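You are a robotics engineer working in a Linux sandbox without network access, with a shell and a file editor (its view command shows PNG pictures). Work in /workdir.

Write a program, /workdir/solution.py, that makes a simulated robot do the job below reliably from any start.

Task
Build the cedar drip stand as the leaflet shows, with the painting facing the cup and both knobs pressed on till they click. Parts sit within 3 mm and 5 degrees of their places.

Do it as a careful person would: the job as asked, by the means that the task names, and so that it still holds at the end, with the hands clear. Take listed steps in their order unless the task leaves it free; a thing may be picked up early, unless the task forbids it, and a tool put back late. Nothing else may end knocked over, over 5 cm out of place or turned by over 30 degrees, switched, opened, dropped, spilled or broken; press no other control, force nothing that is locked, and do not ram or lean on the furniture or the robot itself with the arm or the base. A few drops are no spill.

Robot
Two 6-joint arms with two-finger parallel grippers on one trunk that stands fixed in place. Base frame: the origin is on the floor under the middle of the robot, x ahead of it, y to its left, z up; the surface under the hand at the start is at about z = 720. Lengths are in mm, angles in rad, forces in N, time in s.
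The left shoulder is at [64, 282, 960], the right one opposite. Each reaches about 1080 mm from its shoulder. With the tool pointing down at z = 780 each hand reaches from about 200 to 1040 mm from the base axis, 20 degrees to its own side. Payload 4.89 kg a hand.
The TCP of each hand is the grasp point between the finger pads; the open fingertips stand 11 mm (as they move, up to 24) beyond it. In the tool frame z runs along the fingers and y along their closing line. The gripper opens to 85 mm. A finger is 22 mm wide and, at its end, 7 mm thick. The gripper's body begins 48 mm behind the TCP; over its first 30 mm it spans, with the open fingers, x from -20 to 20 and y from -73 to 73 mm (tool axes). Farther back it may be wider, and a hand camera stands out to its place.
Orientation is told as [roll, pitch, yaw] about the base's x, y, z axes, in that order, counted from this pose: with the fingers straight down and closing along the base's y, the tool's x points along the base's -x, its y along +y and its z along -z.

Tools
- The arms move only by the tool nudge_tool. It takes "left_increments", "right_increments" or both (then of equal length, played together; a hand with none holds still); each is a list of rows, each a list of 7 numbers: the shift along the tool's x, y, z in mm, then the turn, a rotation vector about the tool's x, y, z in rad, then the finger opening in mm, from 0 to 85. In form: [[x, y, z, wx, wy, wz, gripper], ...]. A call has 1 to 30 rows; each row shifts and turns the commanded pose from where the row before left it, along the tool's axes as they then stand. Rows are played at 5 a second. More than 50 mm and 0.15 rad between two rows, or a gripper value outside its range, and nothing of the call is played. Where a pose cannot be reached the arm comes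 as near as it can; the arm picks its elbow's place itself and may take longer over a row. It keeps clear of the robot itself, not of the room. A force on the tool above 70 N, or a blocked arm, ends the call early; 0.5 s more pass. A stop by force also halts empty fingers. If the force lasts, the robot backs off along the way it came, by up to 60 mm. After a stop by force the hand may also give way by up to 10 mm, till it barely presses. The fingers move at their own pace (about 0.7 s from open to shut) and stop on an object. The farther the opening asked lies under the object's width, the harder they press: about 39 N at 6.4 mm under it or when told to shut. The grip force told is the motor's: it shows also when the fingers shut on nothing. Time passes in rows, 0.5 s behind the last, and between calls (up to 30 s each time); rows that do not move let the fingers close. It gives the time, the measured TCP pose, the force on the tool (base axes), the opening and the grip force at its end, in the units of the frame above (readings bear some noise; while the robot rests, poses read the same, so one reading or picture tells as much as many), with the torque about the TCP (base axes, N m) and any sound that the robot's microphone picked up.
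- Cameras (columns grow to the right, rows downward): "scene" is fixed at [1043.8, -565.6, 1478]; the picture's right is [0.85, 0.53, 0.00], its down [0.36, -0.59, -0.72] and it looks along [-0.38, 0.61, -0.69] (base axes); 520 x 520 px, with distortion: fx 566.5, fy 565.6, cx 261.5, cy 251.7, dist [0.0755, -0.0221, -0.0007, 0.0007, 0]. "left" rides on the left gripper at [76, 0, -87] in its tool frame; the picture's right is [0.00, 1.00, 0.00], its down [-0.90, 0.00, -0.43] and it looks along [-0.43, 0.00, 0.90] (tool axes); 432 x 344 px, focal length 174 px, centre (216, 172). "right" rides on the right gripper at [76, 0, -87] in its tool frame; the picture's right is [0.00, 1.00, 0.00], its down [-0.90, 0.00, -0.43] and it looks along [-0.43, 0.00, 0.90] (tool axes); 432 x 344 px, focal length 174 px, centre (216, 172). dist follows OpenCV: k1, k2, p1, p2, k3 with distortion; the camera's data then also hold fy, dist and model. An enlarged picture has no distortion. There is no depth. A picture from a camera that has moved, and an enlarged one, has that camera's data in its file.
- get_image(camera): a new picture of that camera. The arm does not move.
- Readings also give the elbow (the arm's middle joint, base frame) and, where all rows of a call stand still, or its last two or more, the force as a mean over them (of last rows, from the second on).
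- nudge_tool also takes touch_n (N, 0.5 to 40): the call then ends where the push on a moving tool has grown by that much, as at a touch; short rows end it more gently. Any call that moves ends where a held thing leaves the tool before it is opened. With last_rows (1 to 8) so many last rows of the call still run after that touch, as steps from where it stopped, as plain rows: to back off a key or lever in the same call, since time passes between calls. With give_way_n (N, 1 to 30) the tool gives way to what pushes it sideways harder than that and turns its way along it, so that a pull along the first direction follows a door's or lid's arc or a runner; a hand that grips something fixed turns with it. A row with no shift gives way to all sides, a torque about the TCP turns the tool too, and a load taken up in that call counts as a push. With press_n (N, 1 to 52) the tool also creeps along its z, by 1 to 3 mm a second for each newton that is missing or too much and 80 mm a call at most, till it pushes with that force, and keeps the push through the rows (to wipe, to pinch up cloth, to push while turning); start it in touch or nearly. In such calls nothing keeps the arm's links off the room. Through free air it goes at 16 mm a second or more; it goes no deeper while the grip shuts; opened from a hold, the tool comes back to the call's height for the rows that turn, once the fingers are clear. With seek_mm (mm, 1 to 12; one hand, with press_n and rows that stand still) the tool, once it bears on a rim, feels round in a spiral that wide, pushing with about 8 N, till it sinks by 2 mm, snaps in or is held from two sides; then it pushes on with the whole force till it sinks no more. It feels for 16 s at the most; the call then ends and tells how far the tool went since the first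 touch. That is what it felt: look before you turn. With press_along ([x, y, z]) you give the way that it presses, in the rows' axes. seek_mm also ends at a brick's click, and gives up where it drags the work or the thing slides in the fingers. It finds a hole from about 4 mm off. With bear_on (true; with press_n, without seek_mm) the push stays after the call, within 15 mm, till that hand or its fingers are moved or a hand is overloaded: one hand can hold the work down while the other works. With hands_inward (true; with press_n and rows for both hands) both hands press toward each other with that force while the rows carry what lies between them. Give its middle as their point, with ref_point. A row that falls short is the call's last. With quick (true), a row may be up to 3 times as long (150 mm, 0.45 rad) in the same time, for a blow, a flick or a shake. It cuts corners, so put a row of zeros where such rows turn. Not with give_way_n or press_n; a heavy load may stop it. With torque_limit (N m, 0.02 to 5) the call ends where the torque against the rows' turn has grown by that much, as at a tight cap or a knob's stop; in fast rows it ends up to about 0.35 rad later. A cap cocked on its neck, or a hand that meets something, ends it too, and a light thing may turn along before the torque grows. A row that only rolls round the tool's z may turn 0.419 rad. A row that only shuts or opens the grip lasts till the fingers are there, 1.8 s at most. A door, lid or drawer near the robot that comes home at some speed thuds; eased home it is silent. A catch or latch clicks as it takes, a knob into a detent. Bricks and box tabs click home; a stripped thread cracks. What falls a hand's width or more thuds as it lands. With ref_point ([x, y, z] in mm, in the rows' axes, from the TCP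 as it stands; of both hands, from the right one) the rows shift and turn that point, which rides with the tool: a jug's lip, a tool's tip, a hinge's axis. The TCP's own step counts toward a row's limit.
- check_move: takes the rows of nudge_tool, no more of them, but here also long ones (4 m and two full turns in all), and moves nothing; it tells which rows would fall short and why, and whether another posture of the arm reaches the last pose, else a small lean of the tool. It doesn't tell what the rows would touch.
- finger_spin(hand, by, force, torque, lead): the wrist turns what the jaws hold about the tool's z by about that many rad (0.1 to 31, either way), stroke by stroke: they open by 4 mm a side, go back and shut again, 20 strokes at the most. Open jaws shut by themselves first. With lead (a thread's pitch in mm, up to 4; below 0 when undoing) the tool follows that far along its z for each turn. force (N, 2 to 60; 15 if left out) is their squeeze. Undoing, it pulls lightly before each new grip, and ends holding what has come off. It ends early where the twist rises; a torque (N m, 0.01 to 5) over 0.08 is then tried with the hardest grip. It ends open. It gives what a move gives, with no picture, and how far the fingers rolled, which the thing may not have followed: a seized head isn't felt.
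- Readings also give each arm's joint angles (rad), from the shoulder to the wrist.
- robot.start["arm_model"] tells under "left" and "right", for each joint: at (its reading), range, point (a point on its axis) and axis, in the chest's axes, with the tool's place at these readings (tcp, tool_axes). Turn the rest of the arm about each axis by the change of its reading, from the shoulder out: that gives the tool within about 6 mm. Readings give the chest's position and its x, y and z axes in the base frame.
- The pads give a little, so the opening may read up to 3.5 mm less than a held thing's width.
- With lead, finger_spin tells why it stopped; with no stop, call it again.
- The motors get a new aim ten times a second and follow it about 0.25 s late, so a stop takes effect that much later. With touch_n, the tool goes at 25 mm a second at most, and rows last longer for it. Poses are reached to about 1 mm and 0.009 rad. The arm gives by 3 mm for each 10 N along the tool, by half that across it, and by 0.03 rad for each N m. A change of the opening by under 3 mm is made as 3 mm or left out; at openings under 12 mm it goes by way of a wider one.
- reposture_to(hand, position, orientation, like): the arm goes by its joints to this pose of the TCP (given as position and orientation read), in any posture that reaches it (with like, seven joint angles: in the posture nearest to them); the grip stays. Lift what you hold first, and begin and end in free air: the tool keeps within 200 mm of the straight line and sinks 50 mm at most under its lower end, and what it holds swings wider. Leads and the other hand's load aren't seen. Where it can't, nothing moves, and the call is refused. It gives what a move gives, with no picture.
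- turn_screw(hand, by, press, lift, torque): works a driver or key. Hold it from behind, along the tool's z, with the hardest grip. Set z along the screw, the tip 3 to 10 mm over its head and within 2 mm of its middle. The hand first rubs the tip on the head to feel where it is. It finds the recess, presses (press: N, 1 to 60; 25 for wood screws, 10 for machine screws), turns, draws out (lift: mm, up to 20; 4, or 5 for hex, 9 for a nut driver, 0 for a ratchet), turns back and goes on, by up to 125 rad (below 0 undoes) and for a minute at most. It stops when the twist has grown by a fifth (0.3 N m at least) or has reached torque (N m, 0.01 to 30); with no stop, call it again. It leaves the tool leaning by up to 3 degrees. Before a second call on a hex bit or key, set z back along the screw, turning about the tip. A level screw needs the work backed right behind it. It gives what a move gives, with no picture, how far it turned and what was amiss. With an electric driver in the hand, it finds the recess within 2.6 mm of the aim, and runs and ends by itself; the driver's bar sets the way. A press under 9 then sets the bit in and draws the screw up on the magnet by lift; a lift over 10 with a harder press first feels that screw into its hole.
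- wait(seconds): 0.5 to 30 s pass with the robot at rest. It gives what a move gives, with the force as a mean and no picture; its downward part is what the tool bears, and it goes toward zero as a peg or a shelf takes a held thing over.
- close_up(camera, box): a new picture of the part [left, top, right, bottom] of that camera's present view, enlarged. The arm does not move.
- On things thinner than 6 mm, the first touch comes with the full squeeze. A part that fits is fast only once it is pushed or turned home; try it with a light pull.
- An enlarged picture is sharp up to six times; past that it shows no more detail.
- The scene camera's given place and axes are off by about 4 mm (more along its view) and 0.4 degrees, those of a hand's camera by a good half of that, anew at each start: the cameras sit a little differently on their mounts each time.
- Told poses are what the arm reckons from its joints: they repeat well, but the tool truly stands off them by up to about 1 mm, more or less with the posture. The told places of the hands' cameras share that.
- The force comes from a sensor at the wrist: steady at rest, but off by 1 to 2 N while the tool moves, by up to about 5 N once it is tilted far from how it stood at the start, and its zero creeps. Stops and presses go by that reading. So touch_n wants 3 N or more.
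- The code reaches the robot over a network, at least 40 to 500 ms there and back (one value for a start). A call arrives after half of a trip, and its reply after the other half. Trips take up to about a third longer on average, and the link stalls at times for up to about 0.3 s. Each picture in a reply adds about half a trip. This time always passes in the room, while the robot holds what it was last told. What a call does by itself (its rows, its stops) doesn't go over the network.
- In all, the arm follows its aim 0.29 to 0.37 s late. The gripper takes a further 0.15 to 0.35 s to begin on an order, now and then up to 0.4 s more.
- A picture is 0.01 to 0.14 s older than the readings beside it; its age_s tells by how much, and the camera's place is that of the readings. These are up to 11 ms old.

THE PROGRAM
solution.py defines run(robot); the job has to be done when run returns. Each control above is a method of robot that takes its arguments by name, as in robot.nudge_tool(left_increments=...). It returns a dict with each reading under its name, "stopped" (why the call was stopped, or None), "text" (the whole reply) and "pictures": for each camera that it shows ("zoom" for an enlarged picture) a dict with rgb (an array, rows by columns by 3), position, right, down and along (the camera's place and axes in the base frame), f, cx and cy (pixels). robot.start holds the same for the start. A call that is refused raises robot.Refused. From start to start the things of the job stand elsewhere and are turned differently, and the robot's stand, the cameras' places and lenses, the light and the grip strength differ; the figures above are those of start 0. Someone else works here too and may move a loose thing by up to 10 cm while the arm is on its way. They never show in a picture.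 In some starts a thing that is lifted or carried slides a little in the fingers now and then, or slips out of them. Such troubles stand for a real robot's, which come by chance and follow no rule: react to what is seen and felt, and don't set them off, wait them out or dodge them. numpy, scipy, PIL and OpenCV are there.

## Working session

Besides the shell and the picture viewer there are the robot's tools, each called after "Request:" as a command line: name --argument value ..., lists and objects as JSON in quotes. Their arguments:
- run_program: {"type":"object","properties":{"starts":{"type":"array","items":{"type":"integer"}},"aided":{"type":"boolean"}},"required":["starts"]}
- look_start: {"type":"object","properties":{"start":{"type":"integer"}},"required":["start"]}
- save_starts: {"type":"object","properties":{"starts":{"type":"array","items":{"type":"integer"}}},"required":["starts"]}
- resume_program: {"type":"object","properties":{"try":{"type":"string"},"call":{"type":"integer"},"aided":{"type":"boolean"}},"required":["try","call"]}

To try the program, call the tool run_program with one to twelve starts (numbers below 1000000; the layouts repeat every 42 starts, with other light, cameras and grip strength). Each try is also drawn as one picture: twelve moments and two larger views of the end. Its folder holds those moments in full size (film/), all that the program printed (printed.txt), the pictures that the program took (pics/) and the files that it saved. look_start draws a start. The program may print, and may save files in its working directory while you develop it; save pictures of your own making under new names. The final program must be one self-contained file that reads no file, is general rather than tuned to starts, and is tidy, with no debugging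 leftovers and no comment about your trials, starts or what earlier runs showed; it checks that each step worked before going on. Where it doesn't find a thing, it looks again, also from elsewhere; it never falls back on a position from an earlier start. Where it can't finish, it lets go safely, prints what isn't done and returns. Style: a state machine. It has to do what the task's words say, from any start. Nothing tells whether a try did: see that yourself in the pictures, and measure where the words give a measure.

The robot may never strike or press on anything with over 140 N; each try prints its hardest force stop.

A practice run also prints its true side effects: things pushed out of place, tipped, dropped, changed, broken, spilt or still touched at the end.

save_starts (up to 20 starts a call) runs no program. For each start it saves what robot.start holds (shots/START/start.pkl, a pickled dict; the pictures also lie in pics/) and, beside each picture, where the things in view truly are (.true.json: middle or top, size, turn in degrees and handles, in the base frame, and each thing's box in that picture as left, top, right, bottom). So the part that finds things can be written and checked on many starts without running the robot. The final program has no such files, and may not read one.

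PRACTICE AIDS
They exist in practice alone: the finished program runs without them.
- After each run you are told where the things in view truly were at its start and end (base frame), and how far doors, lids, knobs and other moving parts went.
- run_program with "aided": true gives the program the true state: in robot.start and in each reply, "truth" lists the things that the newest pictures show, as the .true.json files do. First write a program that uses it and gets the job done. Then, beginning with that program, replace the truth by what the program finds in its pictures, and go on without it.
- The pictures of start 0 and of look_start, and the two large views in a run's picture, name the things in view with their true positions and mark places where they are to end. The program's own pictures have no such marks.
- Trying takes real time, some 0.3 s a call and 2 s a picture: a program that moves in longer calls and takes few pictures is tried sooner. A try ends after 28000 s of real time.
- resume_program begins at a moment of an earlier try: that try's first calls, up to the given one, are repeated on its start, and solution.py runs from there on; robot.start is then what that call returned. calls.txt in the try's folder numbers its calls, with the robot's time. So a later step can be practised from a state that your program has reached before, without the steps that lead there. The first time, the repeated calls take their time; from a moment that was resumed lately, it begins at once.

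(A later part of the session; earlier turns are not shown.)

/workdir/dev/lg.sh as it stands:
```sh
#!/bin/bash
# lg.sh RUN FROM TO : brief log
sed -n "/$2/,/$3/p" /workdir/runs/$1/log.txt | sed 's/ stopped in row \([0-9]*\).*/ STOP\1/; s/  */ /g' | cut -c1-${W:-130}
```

View /workdir/runs/032_start54/film.png

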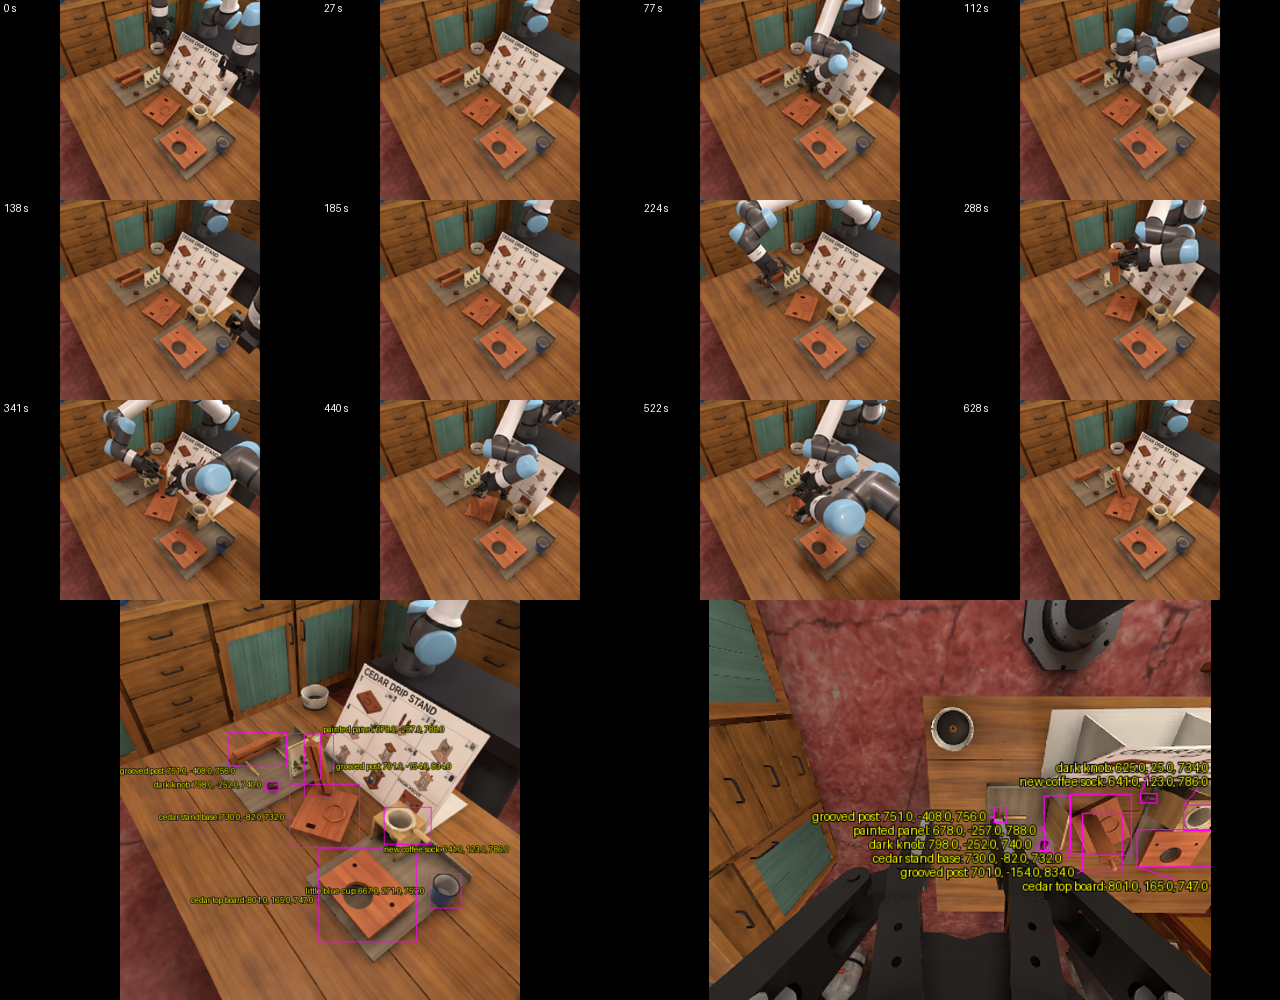

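```bash
cd /workdir/dev && W=220 ./lg.sh 032_start54 "== carry .first post. call 92" "== align .first post. call 159" | head -120
```

```text
== carry [first post] call 92 cpu 84
 93 t=272.0 nudge r n=30 p=[ 772.5 -153.8 1017.8] F=[ 0.6 -0.9 -1.8] o=23.9 
 94 t=273.9 nudge r n=12 p=[ 768.3 -69.5 1064.7] F=[ 0.2 -0.7 -2.1] o=23.9 
 TEXT ["right hand out of reach, approached as far as the arm can: row 6 (row 6: the arm would meet the robot's body; short by 4.0 mm and 0.017 rad)"]
 95 t=274.9 nudge r n=9 p=[ 768.1 -70. 1061.2] F=[ 0.4 -0.7 -1.7] o=23.9 
 TEXT ["right hand out of reach, approached as far as the arm can: row 1 (row 1: the arm would meet the robot's body; short by 14.0 mm and 0.0 rad)"]
!! SETBACK the right arm falls short of its aim
== recover [first post] call 95 cpu 84
 96 t=276.3 nudge l n=1 p=[ 450.7 525.8 1189.3] F=[0.6 0.1 0.4] o=85.2 
 97 t=278.5 nudge l n=7 p=[ 567.6 460.9 1074.2] F=[-0.3 0.2 -0.3] o=85.2 
 99 t=283.4 nudge l n=20 p=[ 797.1 370.5 1074.9] F=[-0.2 -0.1 0.2] o=85.2 
 101 t=288.2 nudge l n=19 p=[ 450.3 526. 1189.6] F=[ 0.5 -0.5 0.1] o=85.2 
 fit#20 base views 2 share 0.62 n 712 moved [-0.83 -1.49 -0.11] [ 0.04 -0.03 -0.08] 0.1s
== carry [first post] call 101 cpu 84
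 102 t=289.4 nudge r n=5 p=[ 768. -69.9 1061.3] F=[ 0.6 -0.4 -1.8] o=23.9 
 TEXT ["right hand out of reach, approached as far as the arm can: row 1 (row 1: the arm would meet the robot's body; short by 32.0 mm and 0.0 rad)"]
 103 t=290.4 nudge r n=8 p=[ 768. -70. 1061.3] F=[ 0.6 -0.5 -2.1] o=23.9 
 TEXT ["right hand out of reach, approached as far as the arm can: row 1 (row 1: the arm would meet the robot's body; short by 20.0 mm and 0.0 rad)"]
!! SETBACK the right arm falls short of its aim
== recover [first post] call 103 cpu 84
 104 t=291.4 nudge l n=1 p=[ 450.6 525.8 1189.6] F=[ 0.7 -0.1 -0.1] o=85.2 
 105 t=294.8 nudge l n=13 p=[ 619.4 437.2 1075.5] F=[0. 0.4 0. ] o=85.2 
 107 t=299.8 nudge l n=20 p=[ 849.4 347.1 1074.3] F=[ 0.3 0.1 -0.5] o=85.2 
 109 t=305.6 nudge l n=24 p=[ 450.6 524.7 1190.7] F=[ 0.7 0. -0.4] o=85.2 
 fit#21 base views 2 share 0.65 n 818 moved [-0.77 -0.57 -0.14] [ 0.08 -0.09 -0.06] 0.1s
== carry [first post] call 109 cpu 84
 110 t=306.7 nudge r n=5 p=[ 768.1 -69.7 1061. ] F=[ 0.4 -0.4 -2.2] o=23.9 
 TEXT ["right hand out of reach, approached as far as the arm can: row 1 (row 1: the arm would meet the robot's body; short by 32.0 mm and 0.0 rad)"]
 111 t=307.7 nudge r n=8 p=[ 768.1 -69.7 1061. ] F=[ 0.6 -0.6 -2. ] o=23.9 
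 TEXT ["right hand out of reach, approached as far as the arm can: row 1 (row 1: the arm would meet the robot's body; short by 20.0 mm and 0.0 rad)"]
!! SETBACK the right arm falls short of its aim
== recover [first post] call 111 cpu 84
 112 t=308.7 nudge l n=1 p=[ 450.5 525. 1190.8] F=[ 0.9 0. -0.4] o=85.2 
 113 t=311.3 nudge l n=9 p=[ 607.8 399.8 1075.6] F=[ 0.5 0. -0.1] o=85.2 
 115 t=316.1 nudge l n=19 p=[ 837.5 310.5 1075.6] F=[ 0.5 0. -0.2] o=85.2 
 117 t=321.7 nudge l n=23 p=[ 449.7 525.6 1190.2] F=[-0.3 -0.3 -0.6] o=85.2 
 fit#22 base views 2 share 0.64 n 895 moved [-1.05 -0.7 -0.31] [ 0.03 -0.06 0.04] 0.1s
== carry [first post] call 117 cpu 88
 118 t=332.1 nudge r n=30 p=[ 644.6 -147.7 902.5] F=[-0.3 0.2 -2.7] o=23.9 
 119 t=335.3 nudge r n=12 p=[ 699.5 -143.5 907.4] F=[-0.8 0.2 -1.7] o=23.9 
== align [first post] call 119 cpu 88
 121 t=341.1 nudge l n=20 p=[ 755. 33.8 1025.8] F=[0.5 1.2 0.7] o=85.2 
 123 t=346.0 nudge l n=18 p=[ 519.2 -99.9 1027.2] F=[ 1.4 -0.4 0.9] o=85.2 
 fit#23 stand views 1 share 0.78 n 144 moved [-0.33 -0.8 -0.02] [-0.01 0.01 0.09] 0.0s
 fit#24 stand views 1 share 0.77 n 270 moved [ 0.48 -1.1 -0.03] [-0.01 -0.03 0.17] 0.0s
 fit#25 post views 2 share 0.33 n 1103 moved [ 0.16 2.71 -3.48] [1.46 0.03 0.46] 0.1s
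 fit#26 post views 2 share 0.44 n 1103 moved [ 0.19 2.79 -6.98] [ 1.27 -0.22 0.79] 0.8s
== carry [first post] call 124 cpu 91
 125 t=348.2 nudge r n=1 p=[ 700.4 -143.4 912.9] F=[-0.6 0. -2.3] o=23.9 
== align [first post] call 125 cpu 91
 128 t=353.7 nudge l n=18 p=[ 753.7 35.6 1025. ] F=[0.1 1.1 0.7] o=85.2 
 fit#27 stand views 1 share 0.75 n 269 moved [-0.02 0.11 -0.01] [ 0. -0.02 0.02] 0.0s
 fit#28 stand views 1 share 0.84 n 138 moved [-0.7 0.33 0.01] [ 0. 0. -0.06] 0.0s
 fit#29 post views 2 share 0.45 n 1104 moved [-0.15 -0.1 -0.01] [0.04 0.06 0.32] 0.1s
 fit#30 post views 2 share 0.45 n 1104 moved [-0.13 -0.11 -0.02] [0.05 0.05 0.42] 0.7s
 130 t=355.7 nudge r n=1 p=[ 700.1 -143.9 912.6] F=[-0.4 0.4 -2.2] o=23.9 
 131 t=358.1 nudge r n=7 {'touch_n': 5.0} p=[ 699.8 -144.2 885.2] F=[-0.4 0.8 -1.7] o=23.9 
 134 t=364.8 nudge l n=19 p=[ 581.4 -122.3 941.3] F=[ 1. -0.3 0.1] o=85.2 
 fit#31 stand views 1 share 0.87 n 97 moved [-0.87 0.38 -0.05] [-0.01 0.01 -0.11] 0.0s
 fit#32 stand views 1 share 0.87 n 147 moved [-0.6 0.49 -0. ] [-0.02 -0.01 0.02] 0.0s
 fit#33 post views 2 share 0.65 n 422 moved [ 0.18 -0.78 0.07] [ 0.14 -0.25 -0.15] 0.1s
== insert [first post] call 135 cpu 95
 136 t=366.1 nudge r n=1 p=[ 700.2 -143.5 879.1] F=[-0.7 0.2 -2.1] o=23.9 
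 137 t=367.0 nudge r n=1 p=[ 700.2 -143.5 879.2] F=[-0.6 0.2 -2.1] o=23.9 
 138 t=368.0 nudge r n=1 p=[ 700.2 -143.5 879.2] F=[-0.6 0.3 -2. ] o=23.9 
 139 t=368.9 nudge r n=1 p=[ 699.2 -143.1 879. ] F=[-0.8 0.1 -1.5] o=23.9 
 140 t=369.9 nudge r n=1 p=[ 700.1 -143.4 879. ] F=[-0.9 0.5 -1.6] o=23.9 
 141 t=370.9 nudge r n=1 p=[ 699.3 -142.8 878.4] F=[-0.7 0.4 -1.9] o=23.9 
 142 t=373.8 nudge r n=11 {'touch_n': 6.0} p=[ 699.3 -142.6 858.7] F=[-0.7 0.4 0.1] o=23.9 STOP11
 DEV short 0.1
== release [first post] call 142 cpu 95
 143 t=375.1 nudge r n=1 p=[ 699.3 -142.6 858.7] F=[-0.6 0.4 -0.7] o=36.0 
 TRUE grooved post [692.0, -132.0, 824.0] 34.0 0
 144 t=376.9 nudge r n=5 p=[ 727.9 -184.9 879.5] F=[-0.6 0.6 -1.1] o=36.0 
== next_step [first post] call 144 cpu 95
== locate [first post] call 144 cpu 95
 145 t=383.1 nudge l n=27 p=[ 448.9 524.8 1190.3] F=[ 0.2 -0.3 0. ] o=85.2 
 147 t=390.6 nudge r n=30 p=[ 671.3 -53.6 1086.4] F=[ 0.7 -0.8 -1.5] o=36.0 
 148 t=392.2 nudge r n=4 p=[705.5 -33. 994. ] F=[ 0.8 -0.7 -1. ] o=36.0 
 fit#34 post views 2 share 0.78 n 902 moved [ 0.16 -0.86 -0.83] [-0.1 0.12 -1.75] 0.4s
 fit#35 post views 2 share 0.78 n 902 moved [ 0.16 -0.86 -0.84] [-0.1 0.12 -1.75] 1.4s
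 at [ 692.6 -132.7 739.3] yaw 33.4 z [-0. 0. 1.]
== choose_way [first post] call 149 cpu 97
 plan right cost -0.01 final True mating True grasp [ -0. -10. 116.] z [ 0. 0.72 -0.69] x [-0. -0.69 -0.72] goal [794.3 -61.4 740. ] yaw -145.2 z [0. 0. 1.]
== grasp [first post] call 149 cpu 97
 150 t=395.2 nudge r n=1 p=[705.3 -33.2 994.2] F=[ 0.6 -0.8 -0.9] o=36.0 
 151 t=403.9 nudge r n=30 p=[ 733.7 -197.2 913.4] F=[-0.2 0.1 -0.8] o=36.0 
 152 t=405.6 nudge r n=5 p=[ 720.2 -173.3 893.4] F=[ 0. -0.4 -0.4] o=36.0 
 fit#36 post views 1 share 0.86 n 225 moved [-0.05 0.98 0.35] [ 0.06 -0.1 0.13] 0.0s
 154 t=409.8 nudge r n=14 {'touch_n': 5.0} p=[ 698.5 -140.8 855.5] F=[-0.3 -0.2 -0.4] o=36.0 
 155 t=411.3 nudge r n=1 p=[ 698.6 -140.8 855.5] F=[-0.1 -0.2 -0.4] o=23.9 
 TRUE grooved post [693.0, -132.0, 825.0] 34.0 0
== lift [first post] call 155 cpu 100
 156 t=413.1 nudge r n=5 p=[ 698.5 -140.5 905.1] F=[-0.4 -0.2 -2.2] o=23.9 
 fit#37 post views 1 share 0.48 n 172 moved [-0.4 0.73 -0.07] [ 0.38 -0.1 0.17] 0.0s
 fit#38 post views 1 share 0.51 n 175 moved [-0.79 -1.22 -0.82] [-11.07 0.22 -0.66] 0.2s
== carry [first post] call 157 cpu 100
 158 t=420.6 nudge r n=30 p=[769.4 -87.6 915.7] F=[-0.1 -0.9 -1.4] o=23.9 
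 159 t=422.9 nudge r n=8 p=[788.4 -53.3 909.4] F=[-0.2 -1.8 -0.8] o=23.9 
== align [first post] call 159 cpu 100
```

```bash
cd /workdir && cat src/40_arm.py src/50_parts.py
```

```text
# ---------------------------------------------------------------- the arms

UPPER_ARM, FOREARM, WRIST_SIDE, WRIST_LINK, TOOL_LENGTH = 425.0, 392.0, 134.0, 100.0, 242.0
FULL_OPEN = 85.0
PALM = Solids.box((-20, 20), (-38, 38), (-110, -48))


def fingertip(opening):
    """How far the fingertips stand beyond the TCP."""
    return np.interp(opening, (0, 25, 40, 62, 72, 85), (24.4, 24.4, 22.9, 19.0, 16.0, 11.4))


def bar(a, b, half_width):
    """A link of the fingers between two points of the tool's y-z plane."""
    along = pose(frame(b - a, np.cross(b - a, EX)), a)
    return Solids.box((-half_width, half_width), (-6, 6), (-5, np.linalg.norm(b - a) + 5), along)


def finger_solids(opening):
    """The pads, and the parallel links that carry them."""
    tip, y = fingertip(opening), opening / 2
    swing = np.degrees(np.arcsin((y - 5.4) / 57.2))
    link, inner, outer = about(EX, -swing) @ vec(0, 0, 57.2), vec(0, 12.7, -76.6), vec(0, 30.6, -83.1)
    knuckle = outer + about(EX, 40.5 - swing) @ vec(0, 31.5, -3.8)
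    pads = Solids.box((-11, 11), (y, y + 7), (tip - 38, tip)) + Solids.box((-8, 8), (y + 7, y + 13), (tip - 38, tip - 6))
    links = (bar(inner, inner + link, 19.5) + bar(outer, knuckle, 14) + bar(knuckle, outer + link, 14)
             + Solids.box((-14, 14), (y + 3, y + 26), (tip - 56, tip - 38)))
    return pads + pads.placed(at(0, 0, 0, 180)), links + links.placed(at(0, 0, 0, 180))


def hand_solids(mount):
    """The hand's rigid parts: palm, body, the camera on its stalk and the box opposite."""
    return (PALM + Solids.cylinder(42, (-200, -104))
            + Solids.box((-55, -27), (-15, 15), (-123, -85))
            + Solids.box((-14, 14), (-14, 14), (-28, 0), mount)
            + Solids.box((36, 72), (-8, 8), (-128, -100)))


class Kinematics:
    """One arm, elbow up and wrist down. Joints: swing, shoulder, elbow, pitch, lean, roll."""

    def __init__(self, foot):
        self.foot = np.asarray(foot, float)
        self.side = -np.sign(self.foot[1])

    def joints(self, T, slack=6.0):
        """The joints for a tool pose, or None where it is out of reach by `slack`."""
        z = T[:3, 2]
        wrist = T[:3, 3] - TOOL_LENGTH * z - self.foot
        spread = np.hypot(wrist[0], wrist[1])
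        if spread < 2 * WRIST_SIDE or z[2] > 0.05:
            return None
        swing = np.arctan2(wrist[1], wrist[0]) - np.arcsin(self.side * WRIST_SIDE / spread)
        ahead, across = vec(np.cos(swing), np.sin(swing), 0), vec(-np.sin(swing), np.cos(swing), 0)
        lean, pitch = np.arcsin(np.clip(z @ across, -1, 1)), np.arctan2(z @ ahead, -z[2])
        link = np.cos(pitch) * ahead + np.sin(pitch) * EZ
        roll = np.arctan2(T[:3, 1] @ link, -T[:3, 0] @ link)
        r, h = wrist @ ahead - WRIST_LINK * np.cos(pitch), wrist[2] - WRIST_LINK * np.sin(pitch)
        span = np.hypot(r, h)
        if span > UPPER_ARM + FOREARM - slack or span < 200 or abs(lean) > 1.3:
            return None
        if abs(roll) > 3.05 - 0.01 * slack or not -1.3 < pitch < 1.5:
            return None
        elbow = np.arccos(np.clip((span ** 2 - UPPER_ARM ** 2 - FOREARM ** 2) / (2 * UPPER_ARM * FOREARM), -1, 1))
        shoulder = np.arctan2(h, r) + np.arctan2(FOREARM * np.sin(elbow), UPPER_ARM + FOREARM * np.cos(elbow))
        return vec(swing, shoulder, elbow, pitch, lean, roll)

    def spare(self, q):
        """How much farther the arm could stretch."""
        return UPPER_ARM + FOREARM - abs(UPPER_ARM + FOREARM * np.exp(1j * q[2]))

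    def chain(self, q):
        """The tool's pose and the arm's links as (start, end, radius)."""
        swing, shoulder, elbow, pitch, lean, roll = q
        ahead, across = vec(np.cos(swing), np.sin(swing), 0), vec(-np.sin(swing), np.cos(swing), 0)
        inward = self.side * across

        def slope(angle):
            return np.cos(angle) * ahead + np.sin(angle) * EZ

        bend = self.foot + UPPER_ARM * slope(shoulder)
        end = bend + FOREARM * slope(shoulder - elbow)
        knuckle, link = end + WRIST_SIDE * inward, slope(pitch)
        wrist = knuckle + WRIST_LINK * link
        z = np.cos(lean) * slope(pitch - np.pi / 2) + np.sin(lean) * across
        x = -np.cos(roll) * link - np.sin(roll) * np.cross(z, link)
        tool = pose(np.column_stack([x, np.cross(z, x), z]), wrist + TOOL_LENGTH * z)
        links = [(self.foot + 138 * inward, bend + 138 * inward, 62), (bend, end, 50),
                 (end - 20 * inward, knuckle, 48), (knuckle - 25 * link, wrist, 46),
                 (wrist - 25 * z, wrist + 50 * z, 46)]
        return tool, links

    def link_balls(self, q):
        return np.array([[*(a + (b - a) * t), r] for a, b, r in self.chain(q)[1]
                         for t in np.linspace(0, 1, int(np.linalg.norm(b - a) / 40) + 2)])

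    def link_solids(self, q):
        solids = Solids()
        for a, b, r in self.chain(q)[1]:
            along = pose(frame(b - a, vec(0.3, 0.5, 0.8)), a)
            solids += Solids.cylinder(r, (-0.7 * r, np.linalg.norm(b - a) + 0.7 * r), along)
        return solids


def make_pads():
    """The open finger pads in the tool's frame, by which a hand's camera is set right."""
    s = Shape("any", 1.0, 0.65)
    for k in (1, -1):
        s.line((11, k * 44.0, -23), (11, k * 44.0, 5), EX, k * EY)
        s.line((11, k * 49.1, -23), (11, k * 49.1, 5), EX, -k * EY)
        s.line((-10.8, k * 42.5, -23), (-10.8, k * 42.5, 5), -k * EY, EX)
        s.line((-6, k * 42.5, 11.0), (6, k * 42.5, 11.0), -k * EY, -EZ, 0.5)
        s.line((11, k * 44.5, -26.45), (11, k * 48.7, -26.45), EX, EZ, 0.3)
        s.line((9.8, k * 44.5, 9.4), (9.8, k * 48.7, 9.4), EX, -EZ, 0.3)
    s.solid(Solids.box((-11, 11), (-42, 42), (-20, 11)), screen=False)
    return s


PADS = make_pads()


class Arm:
    """One arm with its hand and camera: what it was told, what it reads and what it holds."""

    def __init__(self, robot, name, readings):
        self.robot, self.name, self.readings = robot, name, readings
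        foot = vec(*readings["chest position"]) + readings["arm_model"][name]["point"][0]
        self.kinematics = Kinematics(foot)
        self.aim, self.grip = self.T, FULL_OPEN
        picture = robot.start["pictures"][name]
        self.mount = inv(self.T) @ View(picture).T
        self.focal, self.centre = picture["f"], vec(picture["cx"], picture["cy"])
        self.size = vec(*picture["rgb"].shape[1::-1])
        self.body = hand_solids(self.mount)
        self.body_balls = balls(self.body, 14)
        self.finger_balls = {}
        self.tint, self.calibrated, self.heard_click = np.zeros(2), False, False
        self.park = self.kinematics.joints(pose(DOWN, (450, 1.25 * foot[1], 1190)))

    def reading(self, key):
        return self.readings[f"{self.name}_{key}"]

    @property
    def T(self):
        R = Rotation.from_euler("xyz", self.reading("orientation")).as_matrix() @ DOWN
        return pose(R, self.reading("position"))

    @property
    def opening(self):
        return self.reading("opening")

    @property
    def grips(self):
        """Whether something keeps the fingers from shutting as far as they were told."""
        return self.opening > self.grip + 2.5

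    def note(self, reply):
        self.readings.update(reply)
        self.heard_click |= any(sound in str(reply.get("heard")) for sound in ("snap", "click"))
        return reply

    @property
    def joints(self):
        return self.kinematics.joints(self.aim, -20.0)

    def balls_at(self, opening):
        """Balls that line the pads, and the rest of the hand, with the room that each should keep."""
        key = round(opening)
        if key not in self.finger_balls:
            pads, links = finger_solids(key)
            self.finger_balls[key] = (balls(pads, 3.5) + vec(0, 0, 0, 1.5),
                                      np.vstack([balls(links, 7), self.body_balls]) + vec(0, 0, 0, 3.5))
        return self.finger_balls[key]

    def room(self, q, opening, obstacles, load=np.zeros((0, 4))):
        """The least spare room around the arm, the hand and its load at these joints."""
        hand = moved_balls(self.kinematics.chain(q)[0], np.vstack([*self.balls_at(opening), load]))
        lining = np.vstack([hand, self.kinematics.link_balls(q) + vec(0, 0, 0, 12.0)])
        return obstacles.room(lining)

    def ease(self, poses, opening, obstacles, load=np.zeros((0, 4))):
        """A cost for taking these poses: infinite where one is out of reach or collides."""
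        joints = list(itertools.takewhile(np.any, (self.kinematics.joints(T, 10.0) for T in poses)))
        if len(joints) < len(poses) or np.ptp([q[5] for q in joints]) > 2:
            return np.inf
        room = 10.0
        for q in joints:
            room = min(room, self.room(q, opening, obstacles, load))
            if room < 0:
                return np.inf
        return (10.0 - room) / 12 + max(40 - min(map(self.kinematics.spare, joints)), 0) / 80

    def hand(self, opening):
        return sum(finger_solids(opening), self.body)

    def solids_at(self, q, opening):
        return self.hand(opening).placed(self.kinematics.chain(q)[0]) + self.kinematics.link_solids(q)

    def solids(self, own_view=False):
        """The arm as it stands; for its own camera, only what lies before the lens."""
        if not own_view:
            return self.solids_at(self.joints, self.opening)
        return sum(finger_solids(self.opening), PALM).placed(self.T)

    def play(self, poses, grip=None, step=45.0, angle=0.13, **options):
        """Move through the poses in straight lines; returns the last reply."""
        self.grip = self.grip if grip is None else float(np.clip(grip, 0, FULL_OPEN))
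        track = [self.aim]
        for goal in poses:
            start = track[-1]
            distance, degrees = gap(start, goal)
            n = int(np.ceil(max(distance / step, rad(degrees) / angle, 1e-9)))
            track += [blend(start, goal, (i + 1) / n) for i in range(n)]
        for first in range(0, len(track) - 1, 30):
            piece = track[first:first + 31]
            steps = [inv(a) @ b for a, b in zip(piece, piece[1:])]
            rows = [[*map(float, s[:3, 3]), *map(float, turn_of(s[:3, :3])), self.grip] for s in steps]
            reply = self.note(self.robot.nudge_tool(**{f"{self.name}_increments": rows}, **options))
            self.aim = piece[-1]
            if reply["stopped"]:
                between = [blend(a, b, t) for a, b in zip(piece, piece[1:]) for t in np.linspace(0, 1, 11)]
                self.aim = min(between, key=lambda T: np.dot(gap(T, self.T), (1, 2)))
                break
        distance, degrees = gap(self.aim, self.T)
        if {"press_n", "give_way_n"} & set(options) or distance > 12 or degrees > 4:
            self.aim = self.T
        elif not options:
            self.aim = blend(self.aim, self.T, 0.3)
        return reply

    def reach(self, T, tolerance=0.3):
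        """Come to the pose closely, trying again where the joints' steps leave an error."""
        self.play([T])
        for _ in range(5):
            error = T[:3, 3] - self.T[:3, 3]
            if np.hypot(error[0], error[1]) < tolerance:
                break
            self.play([pose(T[:3, :3] @ turn(RANDOM.normal(size=3) * 0.001), self.aim[:3, 3] + 0.6 * error)])

    def set_fingers(self, opening):
        return self.play([self.aim], opening)

    def sees(self, point):
        """Whether the point lies well within the camera's picture."""
        local = apply(inv(self.T @ self.mount), point)
        return (abs(local[:2]) * self.focal < 0.45 * self.size * local[2]).all()

    def window(self, points, border):
        """The box of the camera's picture that holds the points."""
        local = apply(inv(self.T @ self.mount), points)
        pixels = self.centre + self.focal * local[:, :2] / np.maximum(local[:, 2:], 20)
        return enclosing_box(pixels, self.size, border * self.focal / max(np.median(local[:, 2]), 50))

    def picture(self, points=None, border=8.0):
        """A picture of the whole view, or one enlarged around the points."""
        if points is None:
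            picture = self.robot.get_image(camera=self.name)["pictures"][self.name]
        else:
            picture = self.robot.close_up(camera=self.name, box=self.window(points, border))["pictures"]["zoom"]
        view = View(picture, self.tint)
        view.T, view.screens = self.T @ self.mount, self.solids(own_view=True)
        return view

    def calibrate(self):
        """Find where the camera truly sits, from the open fingers that it sees."""
        views = [self.picture(apply(self.T, list(itertools.product((-11, 11), (42 * k, 50 * k), (-26, 12)))), 7)
                 for k in (1, -1)]
        for view in views:
            view.T, view.screens = self.mount, Solids()
        found = fit(PADS, np.eye(4), views, 5.0, 0.3, pivot=self.mount[:3, 3], tries=4000)
        self.calibrated = found.good
        if self.calibrated:
            self.mount = inv(found.T) @ self.mount


def enclosing_box(pixels, size, border):
    """A box of the picture's proportions around the pixels, for six times at the most."""
    low, high = np.clip(pixels.min(0) - border, 0, size), np.clip(pixels.max(0) + border, 0, size)
    half = size / 2 * np.clip(((high - low) / size).max(), 1 / 6, 1)
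    middle = np.clip((low + high) / 2, half, size - half)
    return [round(float(x), 1) for x in (*(middle - half), *(middle + half))]


# ---------------------------------------------------------------- the parts

class Grasp:
    """The tool's pose in a part's frame, with the width between the pads."""

    def __init__(self, T, width, cost, play):
        self.T, self.width, self.cost = T, width, cost
        self.opening = min(width + 2 * play, FULL_OPEN)


def grasps_at(point, toward, closing, width, depth, cost=0.0, play=8.0, low_camera=0.0):
    """A grasp, both ways round, whose pads meet the part at `point`, `depth` beyond the TCP."""
    axes = [frame(toward, side * closing) for side in (1, -1)]
    return [Grasp(pose(R, point - depth * R[:, 2]), width, cost + low_camera * R[2, 0], play) for R in axes]


def slanted(azimuth, tilt):
    """Approach and closing directions for a tool that leans from the part's z toward the azimuth."""
    R = about(EZ, azimuth)
    return R @ about(EY, tilt) @ -EZ, R @ EY


def base_grasps():
    """By the outside of the ring, with the weight hanging along the closing line."""
    return grasps_at(vec(0, CUP_Y, 1), -EZ, EY, 2 * RING_RADIUS, fingertip(2 * RING_RADIUS), play=5.0)


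def post_grasps():
    found = []
    for azimuth, tilt, height, out in itertools.product(
            (0, 90, 180, 270), (38, 46, 55, 70, 90, 110, 130), (135, 110, 70, 30), (4, 12)):
        cost = abs(tilt - 46) / 40 + out / 30 + abs(height - 110) / 100 + 2.0 * (height < 100)
        found += grasps_at(about(EZ, azimuth) @ vec(out, 0, height), *slanted(azimuth, tilt),
                           24.0 if azimuth % 180 else 40.0, 8.0, cost, 6.0, low_camera=0.2)
    return found


def edge_grasps(T, halves, width, cost):
    """By the faces of a board that lies in T's x-y plane, at any edge or corner."""
    found = []
    for x, y, azimuth in itertools.product((-0.85, -0.45, 0, 0.45, 0.85), (-0.85, -0.45, 0, 0.45, 0.85), range(0, 360, 30)):
        point, out = vec(x, y, 0) * halves, about(EZ, azimuth) @ EX
        if 0.85 in (abs(x), abs(y)) and unit(point) @ out > 0.7:
            found += grasps_at(apply(T, point), T[:3, :3] @ -out, T[:3, 2], width, 10.0, cost + abs(x * y), 8.0)
    return found


def panel_grasps():
    found = edge_grasps(pose(about(EX, 90), (0, 0, PANEL_HEIGHT / 2)), vec(55, 60, 0), 6.0, 3.0)
    for x, tilt in itertools.product((-16, 0, 16), (-30, -20, -10, 0, 10, 20, 30)):
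        found += grasps_at(vec(x, 0, PANEL_HEIGHT), *slanted(0, tilt), 6.0, 0.0, abs(x) / 30 + abs(tilt) / 40)
    return found


def cup_grasps():
    """Across it near the rim or the foot; failing that, by its wall."""
    found = []
    for azimuth, tilt in itertools.product(range(0, 360, 15), (0, 15, 30, 50, 70, 90, 110, 130, 155, 180)):
        height, depth = (52, 6.0) if tilt < 45 else (44, 10.0) if tilt < 100 else (14, 10.0)
        found += grasps_at(vec(0, 0, height), *slanted(azimuth, tilt), 50 + height / 8, depth, abs(tilt - 15) / 50)
        if tilt < 45:
            found += grasps_at(about(EZ, azimuth) @ vec(0, 25.6, CUP_HEIGHT), *slanted(azimuth, tilt), 4.5, 6.0, 3.0, 6.0)
    return found


def top_grasps():
    """One finger in the big hole and one on the edge, at the back, a side or the front; else by its faces."""
    found = edge_grasps(at(0, 0, TOP_THICKNESS / 2), vec(85, 70, 0), TOP_THICKNESS, 4.0)
    for azimuth, edge, cost in ((90, 94.0, 0.0), (0, 85.0, 0.3), (180, 85.0, 0.3), (270, 46.0, 0.8)):
        out = about(EZ, azimuth) @ EX
        for tilt, tips in itertools.product((-24, -12, 0, 12, 24), (-2.0, 5.0)):
            inner = np.sqrt(SOCK_HOLE_RADIUS ** 2 - (11 + abs(tilt) / 8) ** 2)
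            toward = about(out, tilt) @ -EZ
            point = vec(0, CUP_Y, 7) + out * (inner + edge) / 2
            depth = fingertip(edge - inner) + (tips - 7) / np.cos(rad(tilt))
            found += grasps_at(point, toward, out, edge - inner, depth, cost + abs(tilt) / 30 + (tips + 2) / 7, 6.0)
    return found


def knob_grasps():
    """Across it, deep or with the very fingertips; failing that, end to end or with the pads' sides."""
    found = []
    for azimuth, tilt in itertools.product(range(0, 360, 15), (0, 25, 50, 62, 75, 90, 110, 128, 155, 180)):
        slant, cost = slanted(azimuth, tilt), max(tilt - 65, 0) / 40
        if 45 < tilt < 135:
            found += grasps_at(vec(0, 0, 18), *slant, 24.0, 20.0 - 4.0 * np.sin(rad(tilt)) ** 4, cost, 6.5)
            found += grasps_at(vec(0, 0, 18), *slant, 24.0, 22.0, cost + 1.5, 4.0)
        else:
            found += grasps_at(vec(0, 0, 18), *slant, 24.0, 14.0, cost, 6.5)
            found += grasps_at(vec(0, 0, 18), *slant, 24.0, 19.0, cost + 1.5, 4.0)
        if tilt == 90:
            found += grasps_at(vec(0, 0, 16), slant[0], EZ, KNOB_HEIGHT, 18.0, 3.5, 5.0)
    return found + [Grasp(grasp.T @ at(x, 0, 0), grasp.width, grasp.cost + 2.0, 4.0)
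                    for grasp in found[::2] + found[1::2] if grasp.cost >= 1.5 for x in (-6, 6)]


def sock_grasps():
    """Across the handle, from any side; failing that, across the ring or by its wall."""
    found = []
    for azimuth, tilt in itertools.product(range(0, 360, 30), (30, 60, 90, 120, 150)):
        found += grasps_at(vec(0, 0, 3.3), *slanted(azimuth, tilt), 75.6, 4.0, 5.0, 4.7)
    for azimuth, tilt in itertools.product(range(0, 360, 30), (-35, 0, 35)):
        found += grasps_at(about(EZ, azimuth) @ vec(0, 33, 3.3), *slanted(azimuth, tilt), 9.0, 14.0, 6.0, 6.0)
    for tilt, roll, depth in itertools.product((-30, -15, 0, 20, 40, 60), range(-175, 180, 25), (14.0, 20.0)):
        toward, closing = (about(EY, roll) @ v for v in slanted(270, tilt))
        cost = abs(tilt - 10) / 60 + abs(roll) / 50 + (depth - 14) / 6
        found += grasps_at(vec(0, -70, 7), toward, closing, 14.0, depth, cost)
    return found


def corners(x, y, z):
    return np.array(list(itertools.product(x, y, z)), float)


class Kind:
    """What is known about one sort of part.

    colour  the material by which it is sought
    rests   the poses in which it can lie on a level surface at z = 0
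    twins   moves of the part in its own frame that a first look cannot tell apart
    joint   points around the piece of it that goes into the stand
    entry   how far above its seat it first meets the stand
    lift    how far it is lifted straight up from where it lies
    spins   the turns about its axis with which it fits its seat alike
    deck    the height of its top face, if a small part could come to lie on that
    twist   how freely it turns about its axis while it is held
    stores  the holders that the trays have for it, as (tray, pose on that tray)
    """

    def __init__(self, shape, colour, grasps, rests, twins, joint, entry, lift,
                 spins=(0,), stores=(), deck=None, twist=1.0):
        self.shape, self.colour, self.rests, self.twins = shape, colour, rests, twins
        self.joint, self.entry, self.lift, self.spins, self.stores = joint, entry, lift, spins, stores
        self.round, self.deck = len(spins) > 2, deck
        self.freedom = vec(1, 1, 0.01 if self.round else twist)
        self.grasps = sorted(grasps, key=lambda grasp: grasp.cost)
        self.balls = balls(shape.solids, 8)
        low, high = (self.balls[:, :3] - self.balls[:, 3:]).min(0), (self.balls[:, :3] + self.balls[:, 3:]).max(0)
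        self.corners, self.middle = corners(*zip(low, high)), (low + high) / 2

    def grounded(self, R, floor):
        """The pose with this turn in which it touches the floor, its middle over the origin."""
        lowest = ((self.balls[:, :3] @ R.T)[:, 2] - self.balls[:, 3]).min()
        return pose(R, vec(0, 0, floor - lowest) - R @ self.middle * (1, 1, 0))

    def levelled(self, T):
        """Of the poses that are all one, that in which the top board's z, or a round part's y, points up."""
        if self.shape is TOP and T[2, 2] < 0:
            return T @ turned_about(self.middle, about(EY, 180))
        if not self.round:
            return T
        return pose(frame(T[:3, 2], EZ if 25 < tilt_of(T) < 155 else EY), T[:3, 3])


def turned_about(point, R):
    return pose(R, point - R @ point)


def on_its_side(height, tilt=90.0, spin=0.0):
    return pose(about(EX, tilt) @ about(EZ, spin), (0, 0, height))


def resting(up, height):
    """The pose in which this direction of a part points up."""
    return pose(frame(up, EY).T, (0, 0, height))


SAME, HALF_TURN, ALL_ROUND = np.eye(4), at(0, 0, 0, 180), range(0, 360, 15)
END_FOR_END = turned_about(vec(0, 0, POST_LENGTH / 2), about(EX, 180))
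QUARTER_TURNS = [turned_about(vec(0, 0, PANEL_HEIGHT / 2), about(EY, angle)) for angle in range(0, 360, 90)]
KINDS = {
    "base": Kind(BASE, "cedar", base_grasps(), [at(0, 0, BASE_HEIGHT)], [SAME, HALF_TURN],
                 corners((-85, 85), (-70, 70), (0,)), 0.0, 6.0, deck=0.0),
    "post": Kind(POST, "cedar", post_grasps(), [on_its_side(20), on_its_side(12, spin=90)],
                 [SAME, HALF_TURN, END_FOR_END, END_FOR_END @ HALF_TURN],
                 corners((-12, 12), (-20, 20), (-TENON_LENGTH, 12)), TENON_LENGTH, 50.0,
                 stores=[(0, pose(frame(-EX, -EZ), (94, y, 28))) for y in (-19, -82)]),
    "panel": Kind(PANEL, "pale", panel_grasps(), [on_its_side(3)], QUARTER_TURNS + [T @ HALF_TURN for T in QUARTER_TURNS],
                  corners((-66, 66), (-12, 12), (0, 25)), POST_LENGTH, 35.0, stores=[(0, at(-60, 70, 0, 180))]),
    "cup": Kind(CUP, "enamel", cup_grasps(), [SAME, on_its_side(24.7, 86.5)], [SAME],
                corners((-30, 30), (-30, 30), (0, 50)), RING_HEIGHT, 40.0, ALL_ROUND),
    "top": Kind(TOP, "cedar", top_grasps(), [SAME], [SAME],
                corners((-75, 75), (0, 40), (0, TOP_THICKNESS)), PIN_LENGTH, 35.0, stores=[(1, at(70, 0, 12, 90))],
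                deck=TOP_THICKNESS),
    "knob": Kind(KNOB, "dark", knob_grasps(), [SAME, on_its_side(11.2, 86.0)], [SAME],
                 corners((-14, 14), (-14, 14), (0, KNOB_HEIGHT)), PIN_LENGTH - TOP_THICKNESS, 35.0, ALL_ROUND),
    "sock": Kind(SOCK, "pale", sock_grasps(),
                 [resting((side * 0.87, 0.36, 0.35), 35.4) for side in (1, -1)] + [resting((0, -0.06, -1), 8.3)],
                 [at(0, 0, 0, yaw) for yaw in range(0, 360, 20)],
                 corners((-38, 38), (-88, 38), (0, 10)), SOCK_DEPTH, SOCK_DEPTH + 22,
                 stores=[(1, at(-90, -65, HOLDER_HEIGHT, 180))], twist=0.15),
}


class Part:
    """One part: its seat in the base's frame, where it is, and whether it is built in."""

    def __init__(self, name, kind, seat):
        self.name, self.kind, self.seat = name, KINDS[kind], seat
        self.T, self.done, self.grasped, self.excused = None, False, 0, 0

    def solids(self):
        return self.kind.shape.solids.placed(self.T)


def leaflet_steps():
    """The parts in the order in which the leaflet builds them in."""
    deck = POST_LENGTH + TOP_THICKNESS
    return [Part("base", "base", SAME),
            Part("first post", "post", at(-POST_X, POST_Y, 0)),
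            Part("second post", "post", at(POST_X, POST_Y, 0, 180)),
            Part("panel", "panel", at(0, POST_Y, 0)),
            Part("cup", "cup", at(0, CUP_Y, 0)),
            Part("top board", "top", at(0, 0, POST_LENGTH)),
            Part("first knob", "knob", at(-POST_X, POST_Y, deck)),
            Part("second knob", "knob", at(POST_X, POST_Y, deck)),
            Part("sock", "sock", at(0, CUP_Y, deck))]
```

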